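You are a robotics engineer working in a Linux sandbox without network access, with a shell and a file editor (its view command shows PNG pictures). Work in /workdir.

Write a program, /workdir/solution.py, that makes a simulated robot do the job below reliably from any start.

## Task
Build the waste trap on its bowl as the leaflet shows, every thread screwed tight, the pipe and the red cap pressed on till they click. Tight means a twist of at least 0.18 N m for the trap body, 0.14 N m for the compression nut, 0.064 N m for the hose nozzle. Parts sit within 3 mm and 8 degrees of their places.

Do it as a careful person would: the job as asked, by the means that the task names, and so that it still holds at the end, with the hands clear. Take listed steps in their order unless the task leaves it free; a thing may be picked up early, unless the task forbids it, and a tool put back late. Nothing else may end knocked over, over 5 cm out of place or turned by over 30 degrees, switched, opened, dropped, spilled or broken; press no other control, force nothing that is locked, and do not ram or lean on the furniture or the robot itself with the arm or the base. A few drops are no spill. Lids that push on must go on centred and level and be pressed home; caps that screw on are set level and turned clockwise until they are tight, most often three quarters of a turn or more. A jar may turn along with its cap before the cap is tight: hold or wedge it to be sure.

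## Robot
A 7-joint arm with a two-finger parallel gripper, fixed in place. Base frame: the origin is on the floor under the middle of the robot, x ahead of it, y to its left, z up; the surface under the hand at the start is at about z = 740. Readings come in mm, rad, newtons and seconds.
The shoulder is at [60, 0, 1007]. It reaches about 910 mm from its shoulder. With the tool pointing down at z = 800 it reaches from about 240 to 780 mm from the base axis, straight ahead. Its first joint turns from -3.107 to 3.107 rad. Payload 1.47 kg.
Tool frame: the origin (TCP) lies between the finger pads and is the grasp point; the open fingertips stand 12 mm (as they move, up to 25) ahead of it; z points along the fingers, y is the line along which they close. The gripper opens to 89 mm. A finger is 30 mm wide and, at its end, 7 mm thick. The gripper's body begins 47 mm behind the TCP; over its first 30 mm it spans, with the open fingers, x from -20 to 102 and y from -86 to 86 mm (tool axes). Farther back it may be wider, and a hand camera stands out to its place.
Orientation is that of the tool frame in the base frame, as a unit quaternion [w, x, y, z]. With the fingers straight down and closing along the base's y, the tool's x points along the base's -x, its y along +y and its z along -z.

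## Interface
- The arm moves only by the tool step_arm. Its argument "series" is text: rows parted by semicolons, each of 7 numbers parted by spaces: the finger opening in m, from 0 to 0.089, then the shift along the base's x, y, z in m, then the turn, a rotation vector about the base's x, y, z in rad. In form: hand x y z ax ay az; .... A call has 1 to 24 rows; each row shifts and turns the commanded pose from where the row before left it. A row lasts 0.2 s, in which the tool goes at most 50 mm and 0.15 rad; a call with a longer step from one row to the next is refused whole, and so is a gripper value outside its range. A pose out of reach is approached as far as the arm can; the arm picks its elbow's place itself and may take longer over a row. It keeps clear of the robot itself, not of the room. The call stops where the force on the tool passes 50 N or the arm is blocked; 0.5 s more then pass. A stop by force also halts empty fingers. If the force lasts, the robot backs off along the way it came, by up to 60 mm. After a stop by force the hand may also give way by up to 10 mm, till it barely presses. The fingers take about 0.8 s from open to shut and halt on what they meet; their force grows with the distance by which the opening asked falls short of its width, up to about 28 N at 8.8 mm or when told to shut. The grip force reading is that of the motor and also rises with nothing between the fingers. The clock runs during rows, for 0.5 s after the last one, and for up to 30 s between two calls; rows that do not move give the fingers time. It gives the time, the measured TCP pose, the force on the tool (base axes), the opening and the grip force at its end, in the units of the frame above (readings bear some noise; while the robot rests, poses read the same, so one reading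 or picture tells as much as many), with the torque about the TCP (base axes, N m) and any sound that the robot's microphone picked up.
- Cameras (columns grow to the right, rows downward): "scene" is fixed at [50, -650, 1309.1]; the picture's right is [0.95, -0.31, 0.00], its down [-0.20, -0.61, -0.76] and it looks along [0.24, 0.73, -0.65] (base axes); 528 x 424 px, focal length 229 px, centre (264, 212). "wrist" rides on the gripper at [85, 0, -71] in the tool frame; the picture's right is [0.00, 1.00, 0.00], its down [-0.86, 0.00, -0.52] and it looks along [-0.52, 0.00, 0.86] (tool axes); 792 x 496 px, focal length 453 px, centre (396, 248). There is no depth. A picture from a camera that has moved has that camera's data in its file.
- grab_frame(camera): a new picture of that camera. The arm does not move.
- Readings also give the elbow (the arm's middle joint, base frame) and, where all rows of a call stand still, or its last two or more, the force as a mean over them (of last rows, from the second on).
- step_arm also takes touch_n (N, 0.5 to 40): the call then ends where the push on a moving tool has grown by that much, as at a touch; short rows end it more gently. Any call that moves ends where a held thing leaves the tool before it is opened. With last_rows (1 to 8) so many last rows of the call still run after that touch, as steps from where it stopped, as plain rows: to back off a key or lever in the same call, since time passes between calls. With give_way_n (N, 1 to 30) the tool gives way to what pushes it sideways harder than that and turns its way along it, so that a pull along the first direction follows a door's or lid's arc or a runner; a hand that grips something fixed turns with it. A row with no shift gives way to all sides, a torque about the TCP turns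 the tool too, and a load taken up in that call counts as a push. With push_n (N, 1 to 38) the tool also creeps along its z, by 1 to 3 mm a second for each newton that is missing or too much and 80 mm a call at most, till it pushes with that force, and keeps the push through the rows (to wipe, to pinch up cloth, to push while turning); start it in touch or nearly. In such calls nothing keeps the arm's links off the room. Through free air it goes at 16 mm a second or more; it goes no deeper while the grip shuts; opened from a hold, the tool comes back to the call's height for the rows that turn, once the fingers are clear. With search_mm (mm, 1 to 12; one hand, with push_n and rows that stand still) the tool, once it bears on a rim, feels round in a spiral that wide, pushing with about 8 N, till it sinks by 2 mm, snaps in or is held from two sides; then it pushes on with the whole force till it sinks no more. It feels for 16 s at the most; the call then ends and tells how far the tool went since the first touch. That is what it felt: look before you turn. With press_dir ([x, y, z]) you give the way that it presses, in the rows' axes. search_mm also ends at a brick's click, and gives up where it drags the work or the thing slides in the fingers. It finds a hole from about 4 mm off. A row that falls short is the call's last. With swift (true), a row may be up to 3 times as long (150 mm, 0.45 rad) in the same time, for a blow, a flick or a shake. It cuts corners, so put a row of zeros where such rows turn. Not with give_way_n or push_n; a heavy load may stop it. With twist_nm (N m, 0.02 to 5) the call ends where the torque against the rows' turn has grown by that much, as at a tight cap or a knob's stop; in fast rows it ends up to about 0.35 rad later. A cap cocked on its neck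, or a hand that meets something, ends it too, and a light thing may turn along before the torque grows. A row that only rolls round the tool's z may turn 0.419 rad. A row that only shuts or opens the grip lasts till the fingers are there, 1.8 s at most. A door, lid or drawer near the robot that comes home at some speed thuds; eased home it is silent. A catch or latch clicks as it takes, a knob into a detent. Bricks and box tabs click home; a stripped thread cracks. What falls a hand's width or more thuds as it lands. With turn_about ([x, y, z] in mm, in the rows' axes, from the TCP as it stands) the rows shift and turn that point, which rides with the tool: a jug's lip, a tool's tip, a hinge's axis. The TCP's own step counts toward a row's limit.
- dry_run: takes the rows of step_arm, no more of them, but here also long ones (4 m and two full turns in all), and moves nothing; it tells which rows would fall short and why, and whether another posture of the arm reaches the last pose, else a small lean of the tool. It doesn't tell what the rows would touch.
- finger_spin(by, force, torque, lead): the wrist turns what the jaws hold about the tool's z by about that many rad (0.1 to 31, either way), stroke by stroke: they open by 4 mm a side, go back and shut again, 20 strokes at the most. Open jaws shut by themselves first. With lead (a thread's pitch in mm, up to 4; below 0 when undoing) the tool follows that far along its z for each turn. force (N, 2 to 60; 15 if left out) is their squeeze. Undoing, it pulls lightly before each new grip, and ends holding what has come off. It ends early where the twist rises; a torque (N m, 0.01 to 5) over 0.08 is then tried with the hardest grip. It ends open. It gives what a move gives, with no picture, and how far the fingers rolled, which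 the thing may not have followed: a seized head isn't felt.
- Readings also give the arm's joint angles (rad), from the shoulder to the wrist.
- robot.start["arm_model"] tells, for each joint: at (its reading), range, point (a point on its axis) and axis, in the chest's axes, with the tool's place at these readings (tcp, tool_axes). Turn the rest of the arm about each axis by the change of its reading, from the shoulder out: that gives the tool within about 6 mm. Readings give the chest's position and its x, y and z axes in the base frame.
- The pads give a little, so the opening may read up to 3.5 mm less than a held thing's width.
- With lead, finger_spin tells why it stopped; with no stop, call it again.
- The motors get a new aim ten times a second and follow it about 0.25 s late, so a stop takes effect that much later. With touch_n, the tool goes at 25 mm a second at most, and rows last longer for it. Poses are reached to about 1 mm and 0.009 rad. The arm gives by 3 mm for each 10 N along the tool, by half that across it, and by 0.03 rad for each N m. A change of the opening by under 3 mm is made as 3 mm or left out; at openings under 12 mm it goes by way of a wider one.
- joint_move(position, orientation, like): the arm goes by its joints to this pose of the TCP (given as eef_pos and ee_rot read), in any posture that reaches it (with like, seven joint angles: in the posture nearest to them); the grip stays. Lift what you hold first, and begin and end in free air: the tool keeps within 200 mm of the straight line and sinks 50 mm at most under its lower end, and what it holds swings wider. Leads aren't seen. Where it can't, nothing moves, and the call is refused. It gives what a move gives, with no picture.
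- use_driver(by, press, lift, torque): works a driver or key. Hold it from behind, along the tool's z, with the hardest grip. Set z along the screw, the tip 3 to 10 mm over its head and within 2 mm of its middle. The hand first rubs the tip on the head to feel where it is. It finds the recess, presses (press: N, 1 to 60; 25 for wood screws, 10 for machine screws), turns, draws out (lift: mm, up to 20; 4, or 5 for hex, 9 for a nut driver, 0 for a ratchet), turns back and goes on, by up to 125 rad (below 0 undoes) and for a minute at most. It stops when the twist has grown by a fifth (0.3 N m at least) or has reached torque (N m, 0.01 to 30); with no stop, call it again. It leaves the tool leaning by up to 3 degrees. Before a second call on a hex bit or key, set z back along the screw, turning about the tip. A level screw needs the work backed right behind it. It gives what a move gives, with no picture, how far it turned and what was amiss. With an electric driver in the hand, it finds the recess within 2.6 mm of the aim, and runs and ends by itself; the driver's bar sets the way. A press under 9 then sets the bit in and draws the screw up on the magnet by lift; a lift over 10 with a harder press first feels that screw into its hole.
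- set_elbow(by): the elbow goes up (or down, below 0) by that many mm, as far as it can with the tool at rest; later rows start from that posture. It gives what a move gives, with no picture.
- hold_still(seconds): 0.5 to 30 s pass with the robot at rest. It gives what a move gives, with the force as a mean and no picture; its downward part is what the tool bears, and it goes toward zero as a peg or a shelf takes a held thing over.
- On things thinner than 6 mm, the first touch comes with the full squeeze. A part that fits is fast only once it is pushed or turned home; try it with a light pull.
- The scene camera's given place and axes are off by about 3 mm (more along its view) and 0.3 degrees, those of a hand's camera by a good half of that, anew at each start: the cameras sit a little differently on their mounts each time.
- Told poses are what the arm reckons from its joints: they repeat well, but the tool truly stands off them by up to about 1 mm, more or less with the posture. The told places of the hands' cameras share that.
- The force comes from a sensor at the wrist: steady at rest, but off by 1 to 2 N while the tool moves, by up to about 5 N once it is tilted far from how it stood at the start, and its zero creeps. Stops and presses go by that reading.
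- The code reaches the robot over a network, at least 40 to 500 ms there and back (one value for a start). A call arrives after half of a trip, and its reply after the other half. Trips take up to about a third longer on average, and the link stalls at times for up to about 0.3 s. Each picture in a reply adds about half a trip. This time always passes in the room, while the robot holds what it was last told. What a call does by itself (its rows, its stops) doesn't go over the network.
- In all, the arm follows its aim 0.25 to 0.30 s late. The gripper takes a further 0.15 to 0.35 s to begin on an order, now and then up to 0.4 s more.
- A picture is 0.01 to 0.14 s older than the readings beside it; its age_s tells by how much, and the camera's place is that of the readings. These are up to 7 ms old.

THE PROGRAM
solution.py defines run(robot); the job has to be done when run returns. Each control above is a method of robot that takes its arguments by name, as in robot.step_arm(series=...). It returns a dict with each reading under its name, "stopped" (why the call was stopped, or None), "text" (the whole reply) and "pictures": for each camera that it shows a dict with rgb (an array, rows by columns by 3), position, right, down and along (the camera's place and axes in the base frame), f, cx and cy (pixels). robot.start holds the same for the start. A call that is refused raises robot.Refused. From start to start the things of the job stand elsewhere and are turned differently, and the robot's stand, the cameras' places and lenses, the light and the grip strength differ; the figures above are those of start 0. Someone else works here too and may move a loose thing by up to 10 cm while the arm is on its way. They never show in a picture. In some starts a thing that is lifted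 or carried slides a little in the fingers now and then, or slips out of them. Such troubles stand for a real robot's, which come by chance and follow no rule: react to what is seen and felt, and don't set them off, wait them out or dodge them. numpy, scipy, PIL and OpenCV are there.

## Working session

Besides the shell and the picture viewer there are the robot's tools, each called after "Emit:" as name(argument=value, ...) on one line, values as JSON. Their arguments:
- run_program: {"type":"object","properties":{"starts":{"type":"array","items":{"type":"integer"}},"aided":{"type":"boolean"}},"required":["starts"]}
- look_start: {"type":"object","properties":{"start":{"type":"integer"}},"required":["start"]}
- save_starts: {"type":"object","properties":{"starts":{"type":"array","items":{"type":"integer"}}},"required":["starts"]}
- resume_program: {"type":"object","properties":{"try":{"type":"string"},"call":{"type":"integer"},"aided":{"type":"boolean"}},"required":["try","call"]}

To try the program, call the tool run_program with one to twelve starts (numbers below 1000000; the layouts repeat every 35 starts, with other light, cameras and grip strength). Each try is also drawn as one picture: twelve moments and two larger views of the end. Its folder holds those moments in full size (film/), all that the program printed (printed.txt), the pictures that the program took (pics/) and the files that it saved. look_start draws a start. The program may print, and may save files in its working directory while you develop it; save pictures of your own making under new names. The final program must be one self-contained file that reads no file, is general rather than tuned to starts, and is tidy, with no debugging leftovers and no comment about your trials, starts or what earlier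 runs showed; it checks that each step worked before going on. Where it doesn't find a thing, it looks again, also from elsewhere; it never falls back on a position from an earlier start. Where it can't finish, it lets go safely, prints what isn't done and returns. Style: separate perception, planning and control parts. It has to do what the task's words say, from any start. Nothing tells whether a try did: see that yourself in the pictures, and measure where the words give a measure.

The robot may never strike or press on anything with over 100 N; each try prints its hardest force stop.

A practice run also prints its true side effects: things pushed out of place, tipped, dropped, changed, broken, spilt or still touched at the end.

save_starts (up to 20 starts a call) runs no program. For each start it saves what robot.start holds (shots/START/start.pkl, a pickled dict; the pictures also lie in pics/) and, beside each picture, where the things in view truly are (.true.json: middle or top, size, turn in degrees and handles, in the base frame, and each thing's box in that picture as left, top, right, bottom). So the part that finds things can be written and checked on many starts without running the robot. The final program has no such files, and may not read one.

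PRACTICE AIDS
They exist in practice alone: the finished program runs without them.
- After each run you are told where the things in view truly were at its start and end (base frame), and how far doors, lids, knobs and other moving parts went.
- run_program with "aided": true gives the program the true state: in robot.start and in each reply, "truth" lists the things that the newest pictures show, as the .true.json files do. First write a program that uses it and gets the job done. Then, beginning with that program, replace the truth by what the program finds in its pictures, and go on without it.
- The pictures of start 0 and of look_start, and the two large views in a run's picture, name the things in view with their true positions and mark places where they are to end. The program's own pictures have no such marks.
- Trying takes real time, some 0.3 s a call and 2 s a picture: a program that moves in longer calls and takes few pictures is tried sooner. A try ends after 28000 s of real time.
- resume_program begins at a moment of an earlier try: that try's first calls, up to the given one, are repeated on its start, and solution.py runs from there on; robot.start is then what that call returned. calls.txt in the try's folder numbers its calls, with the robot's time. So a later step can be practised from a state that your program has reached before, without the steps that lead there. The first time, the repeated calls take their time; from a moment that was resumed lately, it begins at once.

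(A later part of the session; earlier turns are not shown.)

View /workdir/out/a.png

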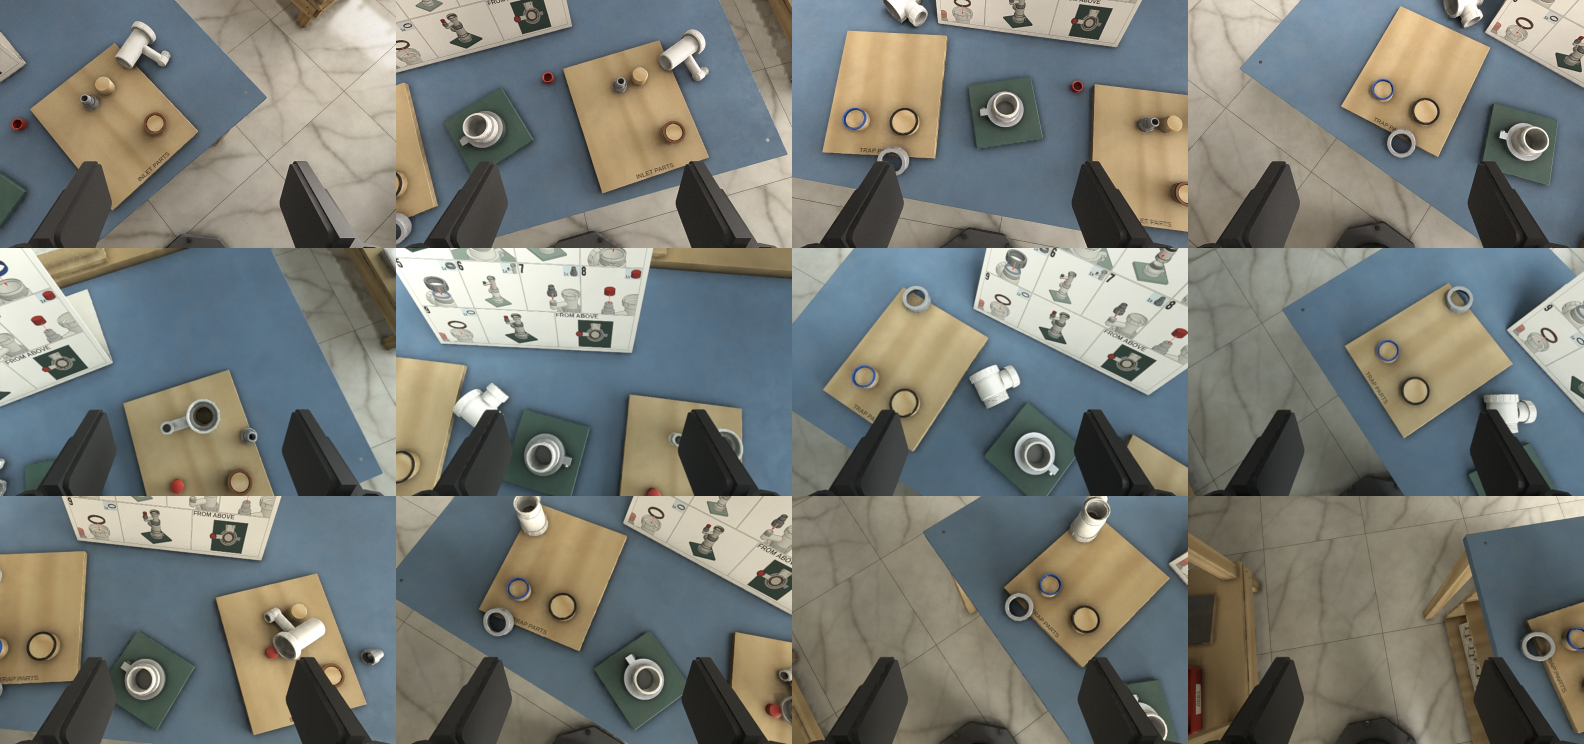

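```bash
cd /workdir; ls; ls dev dev/src data; wc -l dev/src/*.py dev/*.py; cat dev/src/00_head.py dev/src/10_shapes.py
```

```text
data
dev
out
pics
runs
shots
solution.py
start0
data:
0.pk
1.pk
16.pk
18.pk
19.pk
2.pk
23.pk
27.pk
28.pk
3.pk
5.pk
6.pk

dev:
__pycache__
build.py
crop.py
data.py
geo.py
lg.sh
ly.pkl
meas.py
meas2.py
mont.py
sh.py
src
trap.py
truth.py
viz.py
xlib.py

dev/src:
00_head.py
10_shapes.py
20_vision.py
30_chain.py
  118 dev/src/00_head.py
  107 dev/src/10_shapes.py
  131 dev/src/20_vision.py
   75 dev/src/30_chain.py
    4 dev/build.py
   10 dev/crop.py
    6 dev/data.py
   16 dev/geo.py
   32 dev/meas.py
   71 dev/meas2.py
   15 dev/mont.py
    7 dev/sh.py
  431 dev/trap.py
    6 dev/truth.py
   18 dev/viz.py
  139 dev/xlib.py
 1186 total
"""Builds the waste trap on its bowl as the leaflet shows.

Sections: geometry, the kit's shapes, perception, planning, control, and the job itself.
Lengths are in mm and angles in rad; poses are in the base frame unless said otherwise.
"""
import cv2
import numpy as np
from scipy import ndimage
from scipy.spatial.transform import Rotation


# ======================================================================================
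# Geometry
# ======================================================================================

X, Y, UP = np.eye(3)
deg = np.radians


def unit(v):
    v = np.asarray(v, float)
    return v / np.maximum(np.linalg.norm(v, axis=-1, keepdims=True), 1e-12)


def turn(vector):
    """Rotation matrices of rotation vectors."""
    return Rotation.from_rotvec(vector).as_matrix()


def turn_vector(matrix):
    return Rotation.from_matrix(matrix).as_rotvec()


def yawed(angle):
    return turn(np.multiply.outer(angle, UP))


def heading(angle):
    angle = np.asarray(angle, float)
    return np.stack([np.cos(angle), np.sin(angle), np.zeros_like(angle)], -1)


def bearing(v):
    v = np.asarray(v)
    return np.arctan2(v[..., 1], v[..., 0])


def wrap(angle):
    return (angle + np.pi) % (2 * np.pi) - np.pi


def angle_between(a, b):
    return np.arccos(np.clip(np.sum(unit(a) * unit(b), -1), -1, 1))


def swing(a, b):
    """The shortest rotation that takes direction a to direction b."""
    axis = np.cross(a, b)
    if np.linalg.norm(axis) < 1e-9:
        axis = np.cross(a, X if abs(a[0]) < 0.9 else Y)
    return turn(unit(axis) * angle_between(a, b))


def flat_distance(a, b):
    return np.linalg.norm((np.asarray(a) - b)[..., :2], axis=-1)


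class Pose:
    """A rigid placement, or a batch of them: position p and rotation matrix R."""

    def __init__(self, p=(0, 0, 0), R=None):
        self.p = np.array(p, float)
        self.R = np.eye(3) if R is None else np.array(R, float)

    def __matmul__(self, other):
        return Pose(self.p + np.einsum('...ij,...j->...i', self.R, other.p), self.R @ other.R)

    def __getitem__(self, index):
        return Pose(self.p[index], self.R[index])

    def __len__(self):
        return len(self.p)

    @staticmethod
    def stack(poses):
        return Pose([q.p for q in poses], [q.R for q in poses])

    def inverse(self):
        back = np.swapaxes(self.R, -1, -2)
        return Pose(-np.einsum('...ij,...j->...i', back, self.p), back)

    def apply(self, points):
        """Own coordinates to outer ones; a batch gives one set of points for each pose."""
        points = np.asarray(points, float)
        if self.p.ndim == 1:
            return points @ self.R.T + self.p
        return points @ np.swapaxes(self.R, -1, -2) + self.p[:, None]

    def local(self, points):
        return (points - self.p) @ self.R

    def shifted(self, by):
        return Pose(self.p + by, self.R)

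    def turned(self, rotation, about):
        return Pose(about + rotation @ (self.p - about), rotation @ self.R)

    @property
    def axis(self):
        return self.R[..., 2]

    @property
    def tilt(self):
        return angle_between(self.axis, UP)

    @property
    def yaw(self):
        return bearing(self.R[..., 0])


# ======================================================================================
# Shapes: the parts of the kit as bodies of revolution
# ======================================================================================

class Lathe:
    """A body of revolution about its frame's z.

    The profile is a closed list of (radius, height) that runs outward along the bottom,
    up the outside and back down the bore.
    """

    def __init__(self, profile, frame=None):
        self.frame = frame or Pose()
        self.a = np.array(profile, float)
        self.b = np.roll(self.a, -1, 0)
        along = unit(self.b - self.a)
        self.normal = np.column_stack([along[:, 1], -along[:, 0]])

    def edges(self, eye, spacing):
        """Rims and flanks seen from the eye: points, tangents, outward normals, and a flag for outlines."""
        eye = self.frame.local(eye)
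        found = []
        for (r, z), after, before in zip(self.a, self.normal, np.roll(self.normal, 1, 0)):
            if r < 0.5:
                continue
            out = heading(np.linspace(0, 2 * np.pi, max(12, int(2 * np.pi * r / spacing)), endpoint=False))
            points = r * out + z * UP
            n1, n2 = before[0] * out + before[1] * UP, after[0] * out + after[1] * UP
            seen1, seen2 = (np.sum(n * (eye - points), 1) > 0 for n in (n1, n2))
            convex = before[0] * after[1] - before[1] * after[0] > 0
            outline = (seen1 ^ seen2) & convex
            keep = outline | (seen1 & seen2 & (before @ after < 0.8))
            found.append((points[keep], np.cross(UP, out)[keep], unit(n1 + n2)[keep], outline[keep]))
        for a, b, (nr, nz) in zip(self.a, self.b, self.normal):
            count = int(np.linalg.norm(b - a) / spacing)
            cosine = (a[0] - nz * (eye[2] - a[1]) / max(nr, 1e-6)) / max(np.hypot(*eye[:2]), 1e-6)
            if nr < 0.3 or count == 0 or abs(cosine) >= 1:
                continue
            rz = a + (b - a) * ((np.arange(count) + 0.5) / count)[:, None]
            for side in (-1, 1):
                out = heading(bearing(eye) + side * np.arccos(cosine))
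                tangent, normal = nr * UP - nz * out, nr * out + nz * UP
                found.append((rz[:, :1] * out + rz[:, 1:] * UP, np.tile(tangent, (count, 1)),
                              np.tile(normal, (count, 1)), np.ones(count, bool)))
        points, tangents, normals, outline = (np.concatenate(column) for column in zip(*found))
        return self.frame.apply(points), tangents @ self.frame.R.T, normals @ self.frame.R.T, outline

    def hits(self, starts, ends):
        """Whether each line from a start to an end meets the surface."""
        o = self.frame.local(starts)[:, None]
        d = self.frame.local(ends).reshape(-1, 1, 3) - o
        (nr, nz), (ra, za), span = self.normal.T, self.a.T, self.b - self.a
        level = nr * ra + nz * (za - o[..., 2])
        a = nr ** 2 * np.sum(d[..., :2] ** 2, -1) - (nz * d[..., 2]) ** 2
        b = nr ** 2 * np.sum(o[..., :2] * d[..., :2], -1) + level * nz * d[..., 2]
        c = nr ** 2 * np.sum(o[..., :2] ** 2, -1) - level ** 2
        root = b * b - a * c
        real = (root >= 0) | (np.abs(nr) < 1e-6)
        root, a = np.sqrt(np.maximum(root, 0)), np.where(np.abs(a) < 1e-9, 1e-9, a)
        met = np.zeros(len(o), bool)
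        for t in ((-b - root) / a, (-b + root) / a):
            spot = o + t[..., None] * d
            dr, dz = np.hypot(spot[..., 0], spot[..., 1]) - ra, spot[..., 2] - za
            share = (dr * span[:, 0] + dz * span[:, 1]) / np.sum(span ** 2, 1)
            met |= np.any(real & (t > 0) & (t < 1) & (share >= 0) & (share <= 1) & (np.abs(dr * nr + dz * nz) < 0.02), 1)
        return met


class Shape:
    """A thing made of lathes, with its origin in the middle of its foot and z up its axis."""

    def __init__(self, *lathes):
        self.lathes = lathes

    def hides(self, points, eye):
        return np.any([lathe.hits(points, eye) for lathe in self.lathes], 0)

    def edges(self, eye, spacing):
        columns = zip(*(lathe.edges(eye, spacing) for lathe in self.lathes))
        points, tangents, normals, outline = (np.concatenate(column) for column in columns)
        seen = ~self.hides(points + 0.15 * normals, eye)
        return points[seen], tangents[seen], normals[seen], outline[seen]


def sideways(height):
    """The frame of a lathe whose axis runs along x at this height."""
    return Pose([0, 0, height], turn(deg(90) * Y))


BOWL = Shape(Lathe([(0, 12), (37.9, 12), (37.9, 28), (28.9, 28), (28.9, 46), (23.8, 46), (23.8, 60.2), (23, 61),
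                    (20.8, 61), (20.8, 19.6), (0, 19.6)]))
SEALING_RING = Shape(Lathe([(25.3, 0), (28, 0), (28.9, 0.9), (28.9, 3.1), (28, 4), (25.3, 4), (24.4, 3.1), (24.4, 0.9)]))
BODY = Shape(Lathe([(24.7, 0), (29.9, 0), (29.9, 14), (26.9, 14), (26.9, 52.5), (24.8, 54), (24.8, 70), (23.2, 70),
                    (23.2, 66.2), (20.1, 66.2), (20.1, 14), (24.7, 14)]),
             Lathe([(15, 24), (18.9, 24), (18.9, 41.8), (21.9, 41.8), (21.9, 56), (16.7, 56), (16.7, 45), (15, 45)],
                   sideways(33)))
BLUE_WASHER = Shape(Lathe([(20, 0), (22.4, 0), (22.7, 6.5), (22.2, 7), (20.5, 7), (20, 6.5)]))
NUT = Shape(Lathe([(25.6, 0), (28.3, 0), (28.3, 16.5), (27, 18), (21.5, 18), (20.6, 17), (20.6, 15), (25.6, 15)]))
PIPE = Shape(Lathe([(17, 0), (19, 0), (19.9, 1), (19.9, 76), (27.3, 76), (27.3, 90), (23.5, 90), (23.5, 80), (17, 80)]),
             Lathe([(0, 18), (9.5, 18), (9.5, 60), (0, 60)], sideways(52)),
             Lathe([(0, 42.5), (10.9, 45), (10.9, 70.5), (9.5, 72), (7.3, 72), (7.3, 55), (0, 55)], Pose([66, 0, 0])))
NOZZLE = Shape(Lathe([(11.3, 0), (14.3, 0), (14.3, 13), (13.2, 14), (10.4, 14), (10.4, 23.8), (9, 24.2), (9, 33.1),
                      (8.2, 34), (6.4, 34), (6.4, 12), (11.3, 12)]))
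CAP = Shape(Lathe([(9.5, 0), (11.8, 0), (11.8, 11.8), (7, 12.6), (0, 13), (0, 10), (9.5, 10)]))
FLAT_WASHER = Shape(Lathe([(18.3, 0), (22.9, 0), (22.9, 4), (18.3, 4)]))
```

```bash
cd /workdir; cat dev/src/20_vision.py dev/src/30_chain.py
```

```text
# ======================================================================================
# Perception
# ======================================================================================

class Picture:
    """One camera frame with its geometry. mount corrects the camera's told place."""

    def __init__(self, frame, mount=None):
        self.rgb = frame['rgb']
        axes = np.column_stack([frame['right'], frame['down'], frame['along']])
        self.told = Pose(frame['position'], Rotation.from_matrix(axes).as_matrix())
        self.camera = self.told @ (mount or Pose())
        self.f = frame['f']
        self.centre = np.array([frame['cx'], frame['cy']]) - 0.5
        self.size = np.array(self.rgb.shape[1::-1])
        self.tones = cv2.GaussianBlur(np.log(self.rgb.astype(np.float32) + 12), (0, 0), 0.7)
        self.free = np.ones(self.rgb.shape[:2], bool)

    def project(self, points):
        local = self.camera.local(points)
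        return self.centre + self.f * local[..., :2] / np.maximum(local[..., 2:], 1e-3)

    def rays(self, pixels):
        flat = (np.asarray(pixels, float) - self.centre) / self.f
        return unit(np.concatenate([flat, np.ones_like(flat[..., :1])], -1) @ self.camera.R.T)

    def on_level(self, pixels, height):
        rays = self.rays(pixels)
        return self.camera.p + rays * (height - self.camera.p[2]) / np.minimum(rays[..., 2:], -1e-3)

    def shows(self, pixels, margin=3):
        """Whether pixels lie in the frame and clear of the fingers."""
        inside = np.all((pixels >= margin) & (pixels < self.size - margin), -1)
        at = np.clip(np.round(pixels).astype(int), 0, self.size - 1)
        return inside & self.free[at[..., 1], at[..., 0]]

    @staticmethod
    def sample(image, pixels):
        pixels = pixels.astype(np.float32)
        return cv2.remap(image, pixels[..., 0], pixels[..., 1], cv2.INTER_LINEAR, borderMode=cv2.BORDER_REPLICATE)


def match_edges(picture, shape, pose, reach, covers=()):
    """Pairs the edges that the shape should show with edges in the picture, within reach (pixels).

    Gives the points (base frame), their normals in the picture, how far along these the picture's
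    edge lies, and how clear it is (0 to 1).
    """
    eye = picture.camera.p
    spacing = max(1.0, 4 * np.linalg.norm(pose.p - eye) / picture.f)
    points, tangents, _, _ = shape.edges(pose.local(eye), spacing)
    points, tangents = pose.apply(points), tangents @ pose.R.T
    pixels = picture.project(points)
    keep = picture.shows(pixels)
    for other, at in covers:
        keep &= ~other.hides(at.local(points), at.local(eye))
    points, pixels = points[keep], pixels[keep]
    if not len(points):
        return points, pixels, np.zeros(0), np.zeros(0)
    along = unit(picture.project(points + 0.1 * tangents[keep]) - pixels)
    normals = np.column_stack([along[:, 1], -along[:, 0]])
    offsets = np.arange(-np.ceil(reach) - 1.5, np.ceil(reach) + 1.6, 0.5)
    line = pixels[:, None] + offsets[:, None] * normals[:, None]
    tones = sum(picture.sample(picture.tones, line + s * along[:, None]) for s in (-1.2, 0, 1.2)) / 3
    slope = tones[:, 2:] - tones[:, :-2]
    grey = slope.mean(-1, keepdims=True)
    strength = np.sqrt(grey[..., 0] ** 2 + 4 * np.sum((slope - grey) ** 2, -1))
    left, middle, right = strength[:, :-2], strength[:, 1:-1], strength[:, 2:]
    offsets = offsets[2:-2]
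    clear = middle ** 2 / (middle ** 2 + 0.05 ** 2)
    merit = ((middle >= left) & (middle > right)) * clear * middle ** 0.4 * np.exp(-(offsets / reach) ** 2)
    rows, best = np.arange(len(points)), merit.argmax(1)
    left, middle, right = left[rows, best], middle[rows, best], right[rows, best]
    fine = np.clip(0.25 * (right - left) / np.maximum(2 * middle - left - right, 1e-6), -0.3, 0.3)
    return points, normals, offsets[best] + fine, clear[rows, best] * (merit[rows, best] > 0)


def edge_gradients(picture, points, normals):
    """How far each edge moves along its normal (pixels) for each mm that its point moves."""
    local = picture.camera.local(points)
    depth = local[:, 2:]
    return picture.f / depth * np.hstack([normals, -np.sum(normals * local[:, :2], 1, keepdims=True) / depth]) @ picture.camera.R.T


def edge_equations(picture, shape, pose, reach, covers):
    """Rows for a least-squares step of the pose (shift, turn) and of the camera, with misses and weights."""
    points, normals, miss, clear = match_edges(picture, shape, pose, reach, covers)
    pull = edge_gradients(picture, points, normals)
    own = pull @ picture.camera.R
    rows = np.hstack([pull, np.cross(points - pose.p, pull), -own, -np.cross(picture.camera.local(points), own)])
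    return rows, miss, clear / (1 + (2 * miss / reach) ** 2)


def refine(shape, guess, pictures, doubt, reaches=(10, 7, 5, 3, 2, 1.5), covers=()):
    """Fits a shape's edges to pictures. Gives its pose and how well it fits (0 to 1).

    doubt tells how far the guess may be off: across, up and down (mm), in tilt and in yaw (rad).
    """
    firmness = 1 / np.array(doubt, float)[[0, 0, 1, 2, 2, 3]] ** 2
    pose, quality = guess, 0.0
    for reach in reaches:
        found = [edge_equations(picture, shape, pose, reach, covers) for picture in pictures]
        rows, miss, weight = (np.concatenate(column) for column in zip(*found))
        if len(miss) < 10:
            return pose, 0.0
        rows, quality = rows[:, :6], weight.mean()
        weight = weight / reach ** 2
        drift = np.r_[pose.p - guess.p, turn_vector(pose.R @ guess.R.T)]
        step = np.linalg.solve(rows.T @ (rows * weight[:, None]) + np.diag(firmness),
                               rows.T @ (weight * miss) - firmness * drift)
        pose = Pose(pose.p + step[:3], turn(step[3:]) @ pose.R)
    return pose, quality


def calibrate(shape, pose, pictures):
    """Finds how the hand camera truly sits, from views of one upright thing from several sides."""
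    mount = Pose()
    firmness = 1 / np.array([20, 20, 20, 1e-5, 1e-5, 1e-5, 2, 2, 2, 0.003, 0.003, 0.003]) ** 2
    for reach in (10, 7, 5, 4, 3, 2.5, 2, 1.5, 1.5):
        found = [edge_equations(picture, shape, pose, reach, ()) for picture in pictures]
        rows, miss, weight = (np.concatenate(column) for column in zip(*found))
        weight = weight / reach ** 2
        drift = np.r_[np.zeros(6), mount.p, turn_vector(mount.R)]
        step = np.linalg.solve(rows.T @ (rows * weight[:, None]) + np.diag(firmness),
                               rows.T @ (weight * miss) - firmness * drift)
        pose, mount = pose.shifted(step[:3]), mount @ Pose(step[6:9], turn(step[9:]))
        for picture in pictures:
            picture.camera = picture.told @ mount
    return mount, pose


# ======================================================================================
# Planning
# ======================================================================================

class Chain:
    """The arm's kinematics, for many postures at once."""

    JOINT_MARGIN = 0.07
    EASE = np.array([0, 0, 1.0, 0, 0.5, 0, 0])      # joints that are best kept near zero

    def __init__(self, start):
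        model = start['arm_model']
        chest = Pose(start['chest position'], np.array(start['chest axes']).T)
        self.at = np.array(model['at'])
        self.low, self.high = np.array(model['range']).T
        self.points = chest.apply(model['point'])
        self.axes = unit(np.array(model['axis']) @ chest.R.T)
        tool_axes = Rotation.from_matrix(np.array(model['tool_axes']).T).as_matrix()
        self.tool = chest @ Pose(model['tcp'], tool_axes)
        self.shoulder = self.points[1]

    def forward(self, q):
        """The tool's poses, and a point and the direction of each joint's axis."""
        q = np.atleast_2d(q)
        R, t = np.tile(np.eye(3), (len(q), 1, 1)), np.zeros((len(q), 3))
        points, axes = np.empty((len(q), 7, 3)), np.empty((len(q), 7, 3))
        for i, (point, axis) in enumerate(zip(self.points, self.axes)):
            points[:, i], axes[:, i] = R @ point + t, R @ axis
            cross = np.cross(np.eye(3), axis)
            angle = (q[:, i] - self.at[i])[:, None, None]
            R = R @ (np.eye(3) + np.sin(angle) * cross + (1 - np.cos(angle)) * (cross @ cross))
            t = points[:, i] - R @ point
        return Pose(t, R) @ self.tool, points, axes

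    def seed(self, goals):
        """Elbow-up postures that face the goals, with the last joint rolled to suit."""
        q = np.tile([0, 0.4, 0, 1.7, 0, 1.0, 0], (len(goals), 1))
        q[:, 0] = bearing(goals.p - 200 * goals.axis - self.shoulder)
        have = self.forward(q)[0].R
        relative = np.swapaxes(have, 1, 2) @ goals.R
        q[:, 6] = np.arctan2(relative[:, 1, 0] - relative[:, 0, 1], relative[:, 0, 0] + relative[:, 1, 1])
        return q

    def solve(self, goals, q=None, rounds=30):
        """Postures for a batch of tool poses, and which of them are truly reached.

        Without q the easiest posture is sought; with q, the one that follows on from it.
        """
        free = q is None
        q = self.seed(goals) if free else np.array(np.broadcast_to(q, (len(goals), 7)))
        for k in range(rounds + 1):
            tool, points, axes = self.forward(q)
            miss = np.hstack([(goals.p - tool.p) / 300, turn_vector(goals.R @ np.swapaxes(tool.R, 1, 2))])
            if k == rounds:
                break
            J = np.concatenate([np.cross(axes, tool.p[:, None] - points) / 300, axes], 2).swapaxes(1, 2)
            ease = -0.3 * self.EASE * q if free and k < rounds - 6 else np.zeros_like(q)
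            wanted = miss - np.einsum('nij,nj->ni', J, ease)
            gram = J @ J.swapaxes(1, 2) + 0.002 * np.eye(6)
            step = ease + np.einsum('nij,ni->nj', J, np.linalg.solve(gram, wanted[..., None])[..., 0])
            q = q + step * np.minimum(1, 0.4 / np.maximum(np.abs(step).max(1, keepdims=True), 1e-9))
            q[:, :6] = np.clip(q[:, :6], self.low[:6], self.high[:6])
        if free:
            q[:, 6] = wrap(q[:, 6])
        inside = np.all((q > self.low + self.JOINT_MARGIN) & (q < self.high - self.JOINT_MARGIN), 1)
        return q, inside & (np.abs(miss).max(1) < 0.002) & (self.stretch(points) < 0.99)

    @staticmethod
    def stretch(points):
        """How far the wrist is from the shoulder, as a share of the most."""
        upper = np.linalg.norm(points[:, 3] - points[:, 1], axis=1)
        fore = np.linalg.norm(points[:, 4] - points[:, 3], axis=1)
        return np.linalg.norm(points[:, 4] - points[:, 1], axis=1) / (upper + fore)
```

```bash
cd /workdir; cat dev/xlib.py; cat solution.py; cat dev/data.py dev/viz.py dev/build.py
```

```text
"""experiment helpers on top of the built program"""
import pickle, time
from trap import *
np.set_printoptions(precision=2,suppress=True,linewidth=200)
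DOWN=np.diag([-1.,1,-1])
CAMT=np.array([[0,1,0],[-0.8562,0,-0.5167],[-0.5167,0,0.8562]]).T
def tool(p,xdir,z=(0,0,-1.)):
    z=unit(z); x=heading(xdir); x=unit(x-z*(x@z)); return Pose(p,np.column_stack([x,np.cross(z,x),z]))
def view(t,az,el,d,top=False):
    al=heading(az)*np.cos(el)-UP*np.sin(el); r=heading(az+np.pi/2)*(-1 if top else 1); C=np.column_stack([r,np.cross(al,r),al]); R=C@CAMT.T
    u,_,v=np.linalg.svd(R); R=u@v
    return Pose(np.array(t,float)-al*d-R@np.array([85,0,-71.]),R)
LOG=open('log.txt','a')
def say(*a): print(*a,file=LOG,flush=True)
SKIP=('t','eef_pos','ee_rot','force','mean force','wrist_torque','grip_width','finger_force','joint angles','elbow','chest position','chest axes',"joints allow a turn about the tool's z of")
class A:
    def __init__(s,robot,ch=None):
        s.r=robot; s.take(robot.start); s.aim=s.pose; s.g=89.; s.n=0; s.truth={}; s.tk(robot.start)
        s.ch=Chain(robot.start if 'arm_model' in robot.start else pickle.load(open('/workdir/shots/8/start.pkl','rb')))
    def tk(s,r):
        for x in r.get('truth') or []: s.truth[x['name']]=x
    def take(s,r):
        s.last=r; q=r['ee_rot']; s.pose=Pose(r['eef_pos'],Rotation.from_quat([q[1],q[2],q[3],q[0]]).as_matrix()); s.q=np.array(r['joint angles']); s.w=r['grip_width']; s.f=np.array(r.get('mean force',r['force']))
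    def rep(s,tag,r):
        extra=[l for l in r['text'].split('\n') if l.split(':')[0] not in SKIP]
        say(f"#{s.n} {tag} t={r['t']} p={s.pose.p} dp={s.pose.p-s.aim.p} dR={np.degrees(turn_vector(s.pose.R@s.aim.R.T))} F={s.f} T={r['wrist_torque']} w={s.w} ff={r['finger_force']}",extra or '')
    def call(s,name,tag='',**k):
        r=getattr(s.r,name)(**k); s.n+=1; s.take(r); s.rep(tag or name,r); s.aim=s.pose; return r
    def rows(s,poses,tag='',**k):
        for i in range(0,len(poses),24):
            out=[]
            for P in poses[i:i+24]:
                out.append(' '.join(f'{x:.6f}' for x in [s.g/1000,*((P.p-s.aim.p)/1000),*turn_vector(P.R@s.aim.R.T)])); s.aim=P
            r=s.r.step_arm(series=';'.join(out),**k); s.n+=1; s.take(r); s.rep(tag,r)
            bad=r['stopped'] or 'out of reach' in r['text']
            if bad or 'push_n' in k or 'give_way_n' in k: s.aim=s.pose
            if bad: return r
        return r
    def line(s,P,step=45,frm=None):
        a=frm or s.aim; w=turn_vector(P.R@a.R.T); n=int(np.ceil(max(np.linalg.norm(P.p-a.p)/step,np.linalg.norm(w)/0.14,1)))
        return [Pose(a.p+(P.p-a.p)*u,turn(w*u)@a.R) for u in np.arange(1,n+1)/n]
    def go(s,P,step=45,tag='go',**k): return s.rows(s.line(P,step),tag,**k)
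    def by(s,d,step=45,tag='by',**k): return s.go(s.aim.shifted(np.array(d,float)),step,tag,**k)
    def ik(s,P):
        q,ok=s.ch.solve(Pose.stack([P])); return q[0],ok[0]
    def over(s,P,z=950):
        a=Pose([*s.aim.p[:2],max(s.aim.p[2],z)],s.aim.R); b=Pose([*P.p[:2],max(P.p[2],z)],P.R)
        rows=s.line(a) if a.p[2]>s.aim.p[2]+1 else []
        qa=s.ch.solve(Pose.stack([a]),s.q)[0][0]; qb,ok=s.ik(b)
        while not ok and b.p[2]>P.p[2]+1: b=Pose([*b.p[:2],max(P.p[2],b.p[2]-30)],b.R); qb,ok=s.ik(b)
        if not ok: say('== unreachable',b.p,qb); return None
        F=s.ch.forward(qa+(qb-qa)*np.linspace(0,1,201)[:,None])[0]
        cost=np.maximum(np.linalg.norm(np.diff(F.p,axis=0),axis=1)/45,np.linalg.norm(turn_vector(F.R[1:]@F.R[:-1].swapaxes(1,2)),axis=1)/0.135)
        c=np.r_[0,np.cumsum(cost)]; n=max(1,int(np.ceil(c[-1]))); u=np.interp(np.arange(1,n)/n*c[-1],c,np.linspace(0,1,201))
        if n>1:
            F=s.ch.forward(qa+(qb-qa)*u[:,None])[0]; rows+=[F[i] for i in range(n-1)]
        rows.append(b)
        if b.p[2]>P.p[2]+1: rows+=s.line(P,frm=b)
        r=s.rows(rows+[rows[-1]],'over'); say('    q',s.q,'plan',s.ik(P)[0]); return r
    def grip(s,w): s.g=w; return s.rows([s.aim],f'grip{w}')
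    def still(s,n=2,**k): return s.rows([s.aim]*n,'still',**k)
    def pic(s,name,cam='wrist'):
        r=s.r.grab_frame(camera=cam); s.n+=1; s.tk(r); P=r['pictures'][cam]; s.lastpic=r
        if 'heard' in r['text']: say('== PIC HEARD',r['text'])
        pickle.dump(dict(P,p=s.pose.p,R=s.pose.R,w=s.w,truth=r.get('truth')),open(f'{name}.pkl','wb')); return P
    def T(s,n): return np.array(s.truth[n]['centre'],float)
def tip(w): return 25.2-55+np.sqrt(55**2-(w/2-9.2)**2)
def mask(pic,T,w):
    m=np.zeros(pic.free.shape,np.uint8); t=tip(w)
    for s in (-1,1):
        for xs,ys,zs in (((-16,16),(-0.5,8.5),(-37,1)),((-10,10),(6,15),(-45,-8)),((-14,14),(3,30),(-62,-32))):
            c=np.array([[x,s*(w/2+y),t+z] for x in xs for y in ys for z in zs])
            cv2.fillConvexPoly(m,cv2.convexHull(pic.project(T.apply(c)).astype(np.int32)),1)
    pic.free=cv2.dilate(m,np.ones((5,5),np.uint8))==0
def shot(a,name):
    p=Picture(a.pic(name),getattr(a,'mount',None)); mask(p,a.pose,a.w); p.tool=a.pose; return p
def show(name,pic,items):
    from viz import overlay
    cv2.imwrite(name+'.png',overlay(pic,items,None,450,sp=2))
def fresh(a,n,z=1050):
    """truth of n, seen anew"""
    a.pic('tmp'); return a.truth[n]
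def foot(t): return np.array([*t['centre'][:2],t['foot_top_z'][0]])
def cal(a,th):
    B=foot(th['trap bowl stand'])
    for tries in range(3):
        b=bearing(B-[60,0,0]); pics=[]; moved=False
        for k,(az,el,d) in enumerate([(180,85,170),(90,60,250),(-90,50,150),(180,50,230)]):
            a.over(view(B+[0,0,50],b+deg(az),deg(el),d),z=900 if k==0 else 0); pics.append(shot(a,f'cal{k}'))
            B2=foot(a.truth['trap bowl stand'])
            if np.abs(B2-B).max()>1.5: B=B2; moved=True; break
        if not moved: break
    a.mount,bowl=calibrate(BOWL,Pose(B),pics); say('mount',a.mount.p,np.degrees(turn_vector(a.mount.R)),bowl.p); pickle.dump((a.mount,bowl),open('cal.pk','wb')); return bowl
def tr(t): return t['centre'],t['yaw'],t['tilt'],t['foot_top_z']
def setup(robot):
    import os
    from truth import truth
    st=int(os.getcwd().split('start')[-1].split('_')[0]); th=truth(st); a=A(robot); a.truth={**th,**a.truth}; a.st=st
    a.mount,bowl=pickle.load(open(f'/workdir/runs/{"011" if st==8 else "009"}_start{st}/cal.pk','rb')); a.g=a.w
    return a
OFF={'trap body':(13,np.pi/2),'inlet pipe':(24.5,np.pi)}
def guess(a,n):
    t=a.truth[n]; p=foot(t); y=deg(t['yaw'])
    if n in OFF: y+=OFF[n][1]; p=p-heading(y)*OFF[n][0]
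    return Pose(p,yawed(y))
def seen(a,n,shape,dz,yw=None,name='x',doubt=(4,0.5,1e-4,0.2),covers=()):
    """hover with TCP dz over the foot of n, look, refine"""
    for k in range(3):
        G=guess(a,n); y=bearing(G.p-[60,0,0]) if yw is None else yw(G)
        a.over(tool(G.p+[0,0,dz],y),z=0 if flat_distance(G.p,a.aim.p)<30 else 1010); p=shot(a,name); G2=guess(a,n)
        if np.linalg.norm(G2.p-G.p)<8: break
    P,q=refine(shape,G2,[p],doubt,covers=covers); say('== seen',n,P.p,np.degrees(P.yaw).round(1),round(q,2),tr(a.truth[n])); return P,y
def inhand(a,shape,hold,name='h',doubt=(1,1,0.02,0.05)):
    p=shot(a,name); P,q=refine(shape,a.pose@hold,[p],doubt,reaches=(7,5,3,2,1.5)); h=a.pose.inverse()@P; say('== hold',h.p,'was',hold.p,'tilt',np.degrees(P.tilt).round(1),round(q,2)); return h,p
def extra(r): return [l for l in r['text'].split('\n') if l.split(':')[0] not in SKIP]
def pick(a,n,shape,top,tipz,w,yw=None,cmd=0):
    a.g=w+14; P,y=seen(a,n,shape,top+45,yw,doubt=(4,0.5,0.05 if 'pipe' in n else 1e-4,0.2))
    T=tool(P.apply([0,0,tipz+tip(w)]),y,-P.axis); a.go(T,step=12); a.still(1); a.grip(cmd); hold=a.pose.inverse()@P; say('== grip',a.w,a.f); a.by([0,0,30],step=10)
    return inhand(a,shape,hold,n[-4:]+'0',(2,1,0.03,0.1))[0]
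def put(a,n,shape,hold,tn,tshape,off,R,gap=20):
    for k in range(3):
        B=guess(a,tn); G=Pose(B.apply(off)+[0,0,gap],R(B))@hold.inverse(); a.over(G,z=0 if flat_distance(G.p,a.aim.p)<30 else 1030)
        hold,p=inhand(a,shape,hold,n[-4:]+'1',(3,1,0.03,0.15))
        if np.linalg.norm(guess(a,tn).p-B.p)<5: break
    B,q=refine(tshape,guess(a,tn),[p],(3,0.7,0.005,0.05),covers=[(shape,a.pose@hold)]); say('== target',B.p,np.degrees(B.yaw).round(1),round(q,2),guess(a,tn).p,np.degrees(guess(a,tn).yaw))
    P=a.pose@hold; G=Pose(B.apply(off)+[0,0,4],swing(P.axis,UP)@P.R if n!='inlet pipe' else R(B)); a.go(G@hold.inverse(),step=5); a.still(1); return hold,B
def facing(a,hold,dy=0): return lambda B: (lambda R: swing(R[:,2],UP)@R)(tool(B.p,bearing(B.p-[60,0,0])+deg(dy)).R@hold.R)
def screw(a,n,w,twist,step,strokes=6):
    tot=0
    for k in range(strokes):
        room=2.95-a.q[6]; m=int(room/step); y0=a.pose.yaw; q0=a.q[6]
        r=a.rows([a.aim.turned(yawed(-step*i),a.aim.p).shifted([0,0,-3*step*i/6.283]) for i in range(1,m+1)],'turn',twist_nm=twist); tot+=a.q[6]-q0; a.pic('x')
        say('== turn',np.degrees(tot).round(0),a.pose.p,a.f,r['wrist_torque'],extra(r),tr(a.truth[n]))
        if r['stopped']: return
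        a.grip(w+9); a.rows([a.aim.turned(yawed(0.4*i),a.aim.p) for i in range(1,int((a.q[6]+2.9)/0.4)+1)]); a.grip(0)
def down(a,n,hold,B,d,force,name,step=1.5):
    r=a.by([0,0,-d],step=step,touch_n=force); shot(a,name); say('== down',n,(a.pose@hold).p-B.p,a.f,extra(r),tr(a.truth[n])); return r
def leave(a,n,w,name):
    a.grip(w+12); a.by([0,0,40]); shot(a,name); say('== left',n,tr(a.truth[n]),'call',a.n)
import sys; sys.path.insert(0,'/workdir/dev')
from xlib import *
from truth import truth
import os
def run(robot):
    st=int(os.getcwd().split('start')[-1]); a=A(robot); a.truth={**truth(st%35),**a.truth}; out={}
    def jm(P):
        q,ok=a.ik(P)
        if not ok: say('== unreachable',P.p); return False
        x,y,z,w=Rotation.from_matrix(P.R).as_quat(); t=a.last['t']; q0=a.q
        try: r=robot.joint_move(position=list(P.p),orientation=[w,x,y,z],like=list(q))
        except robot.Refused as e: say('== refused',e); return False
        a.take(r); a.aim=P; say('jm',round(r['t']-t,1),np.abs(q-q0).max().round(2),a.q-q,a.pose.p-P.p,extra(r)); return True
    def snap(k):
        r=robot.grab_frame(camera='wrist'); a.tk(r); P=dict(r['pictures']['wrist']); P['png']=cv2.imencode('.png',P.pop('rgb'))[1]
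        out[k]=dict(P,p=a.pose.p,R=a.pose.R,w=a.w,q=a.q,truth=r.get('truth'))
    S=np.array([60,0,0.])
    for k,az in enumerate(range(-45,106,25)):
        if jm(view(S+heading(deg(az))*572+[0,0,740],deg(az+180),deg(102),490)): snap(f's{k}')
    names=[n for n in a.truth if 'board' not in n and 'leaflet' not in n and 'stand' not in n]
    for n in sorted(names,key=lambda n:-bearing(a.T(n)-S)):
        c=a.T(n)
        for el in (105,120,135):
            if jm(view(c,bearing(c-S)+np.pi,deg(el),270)): snap(n); break
    B=foot(a.truth['trap bowl stand']); b=bearing(B-S); jm(view(B,b+np.pi,deg(105),330)); snap('stand'); B=foot(a.truth['trap bowl stand'])
    for k,(az,el,d) in enumerate([(180,85,170),(90,60,250),(-90,50,170),(180,60,230)]):
        a.over(view(B+[0,0,50],b+deg(az),deg(el),d),z=0); snap(f'b{k}')
    pickle.dump(out,open(f'/workdir/data/{st}.pk','wb'))
import sys; sys.path.insert(0,'/workdir/dev')
from viz import *
def data(s):
    D=load(f'/workdir/data/{s}.pk')
    for d in D.values(): d['rgb']=cv2.imdecode(d['png'],1)
    return D
import pickle
from trap import *
from mont import mont
np.set_printoptions(precision=2,suppress=True,linewidth=200)
def load(f): return pickle.load(open(f,'rb'))
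def overlay(pic,items,size=280,z=2,centre=None,flip=False,sp=1.0):
    pts=[]
    for sh,pose in items:
        p,_,_,o=sh.edges(pose.local(pic.camera.p),sp); pts.append((pic.project(pose.apply(p)),o))
    allp=np.vstack([p for p,o in pts]) if pts else np.zeros((0,2))
    c=(allp.min(0)+allp.max(0))/2 if centre is None else np.array(centre,float)
    if size is None: size=max(40,np.ptp(allp,axis=0).max()*1.15); z=z/size
    n=int(round(size*z)); M=np.array([[z,0,n/2-c[0]*z],[0,z,n/2-c[1]*z]])
    im=cv2.warpAffine(np.ascontiguousarray(pic.rgb[:,:,::-1]),M,(n,n),flags=cv2.INTER_CUBIC)
    for p,o in pts:
        for (x,y),oo in zip(p@M[:,:2].T+M[:,2],o):
            if abs(x)<1e4 and abs(y)<1e4: cv2.circle(im,(int(x*8),int(y*8)),7,(0,0,255) if oo else (0,200,0),-1,cv2.LINE_AA,3)
    return np.ascontiguousarray(im[::-1,::-1]) if flip else im
import glob,sys
src=''.join(open(f).read() for f in sorted(glob.glob('/workdir/dev/src/*.py')))
open('/workdir/dev/trap.py','w').write(src)
if len(sys.argv)>1: open('/workdir/solution.py','w').write(src)
```

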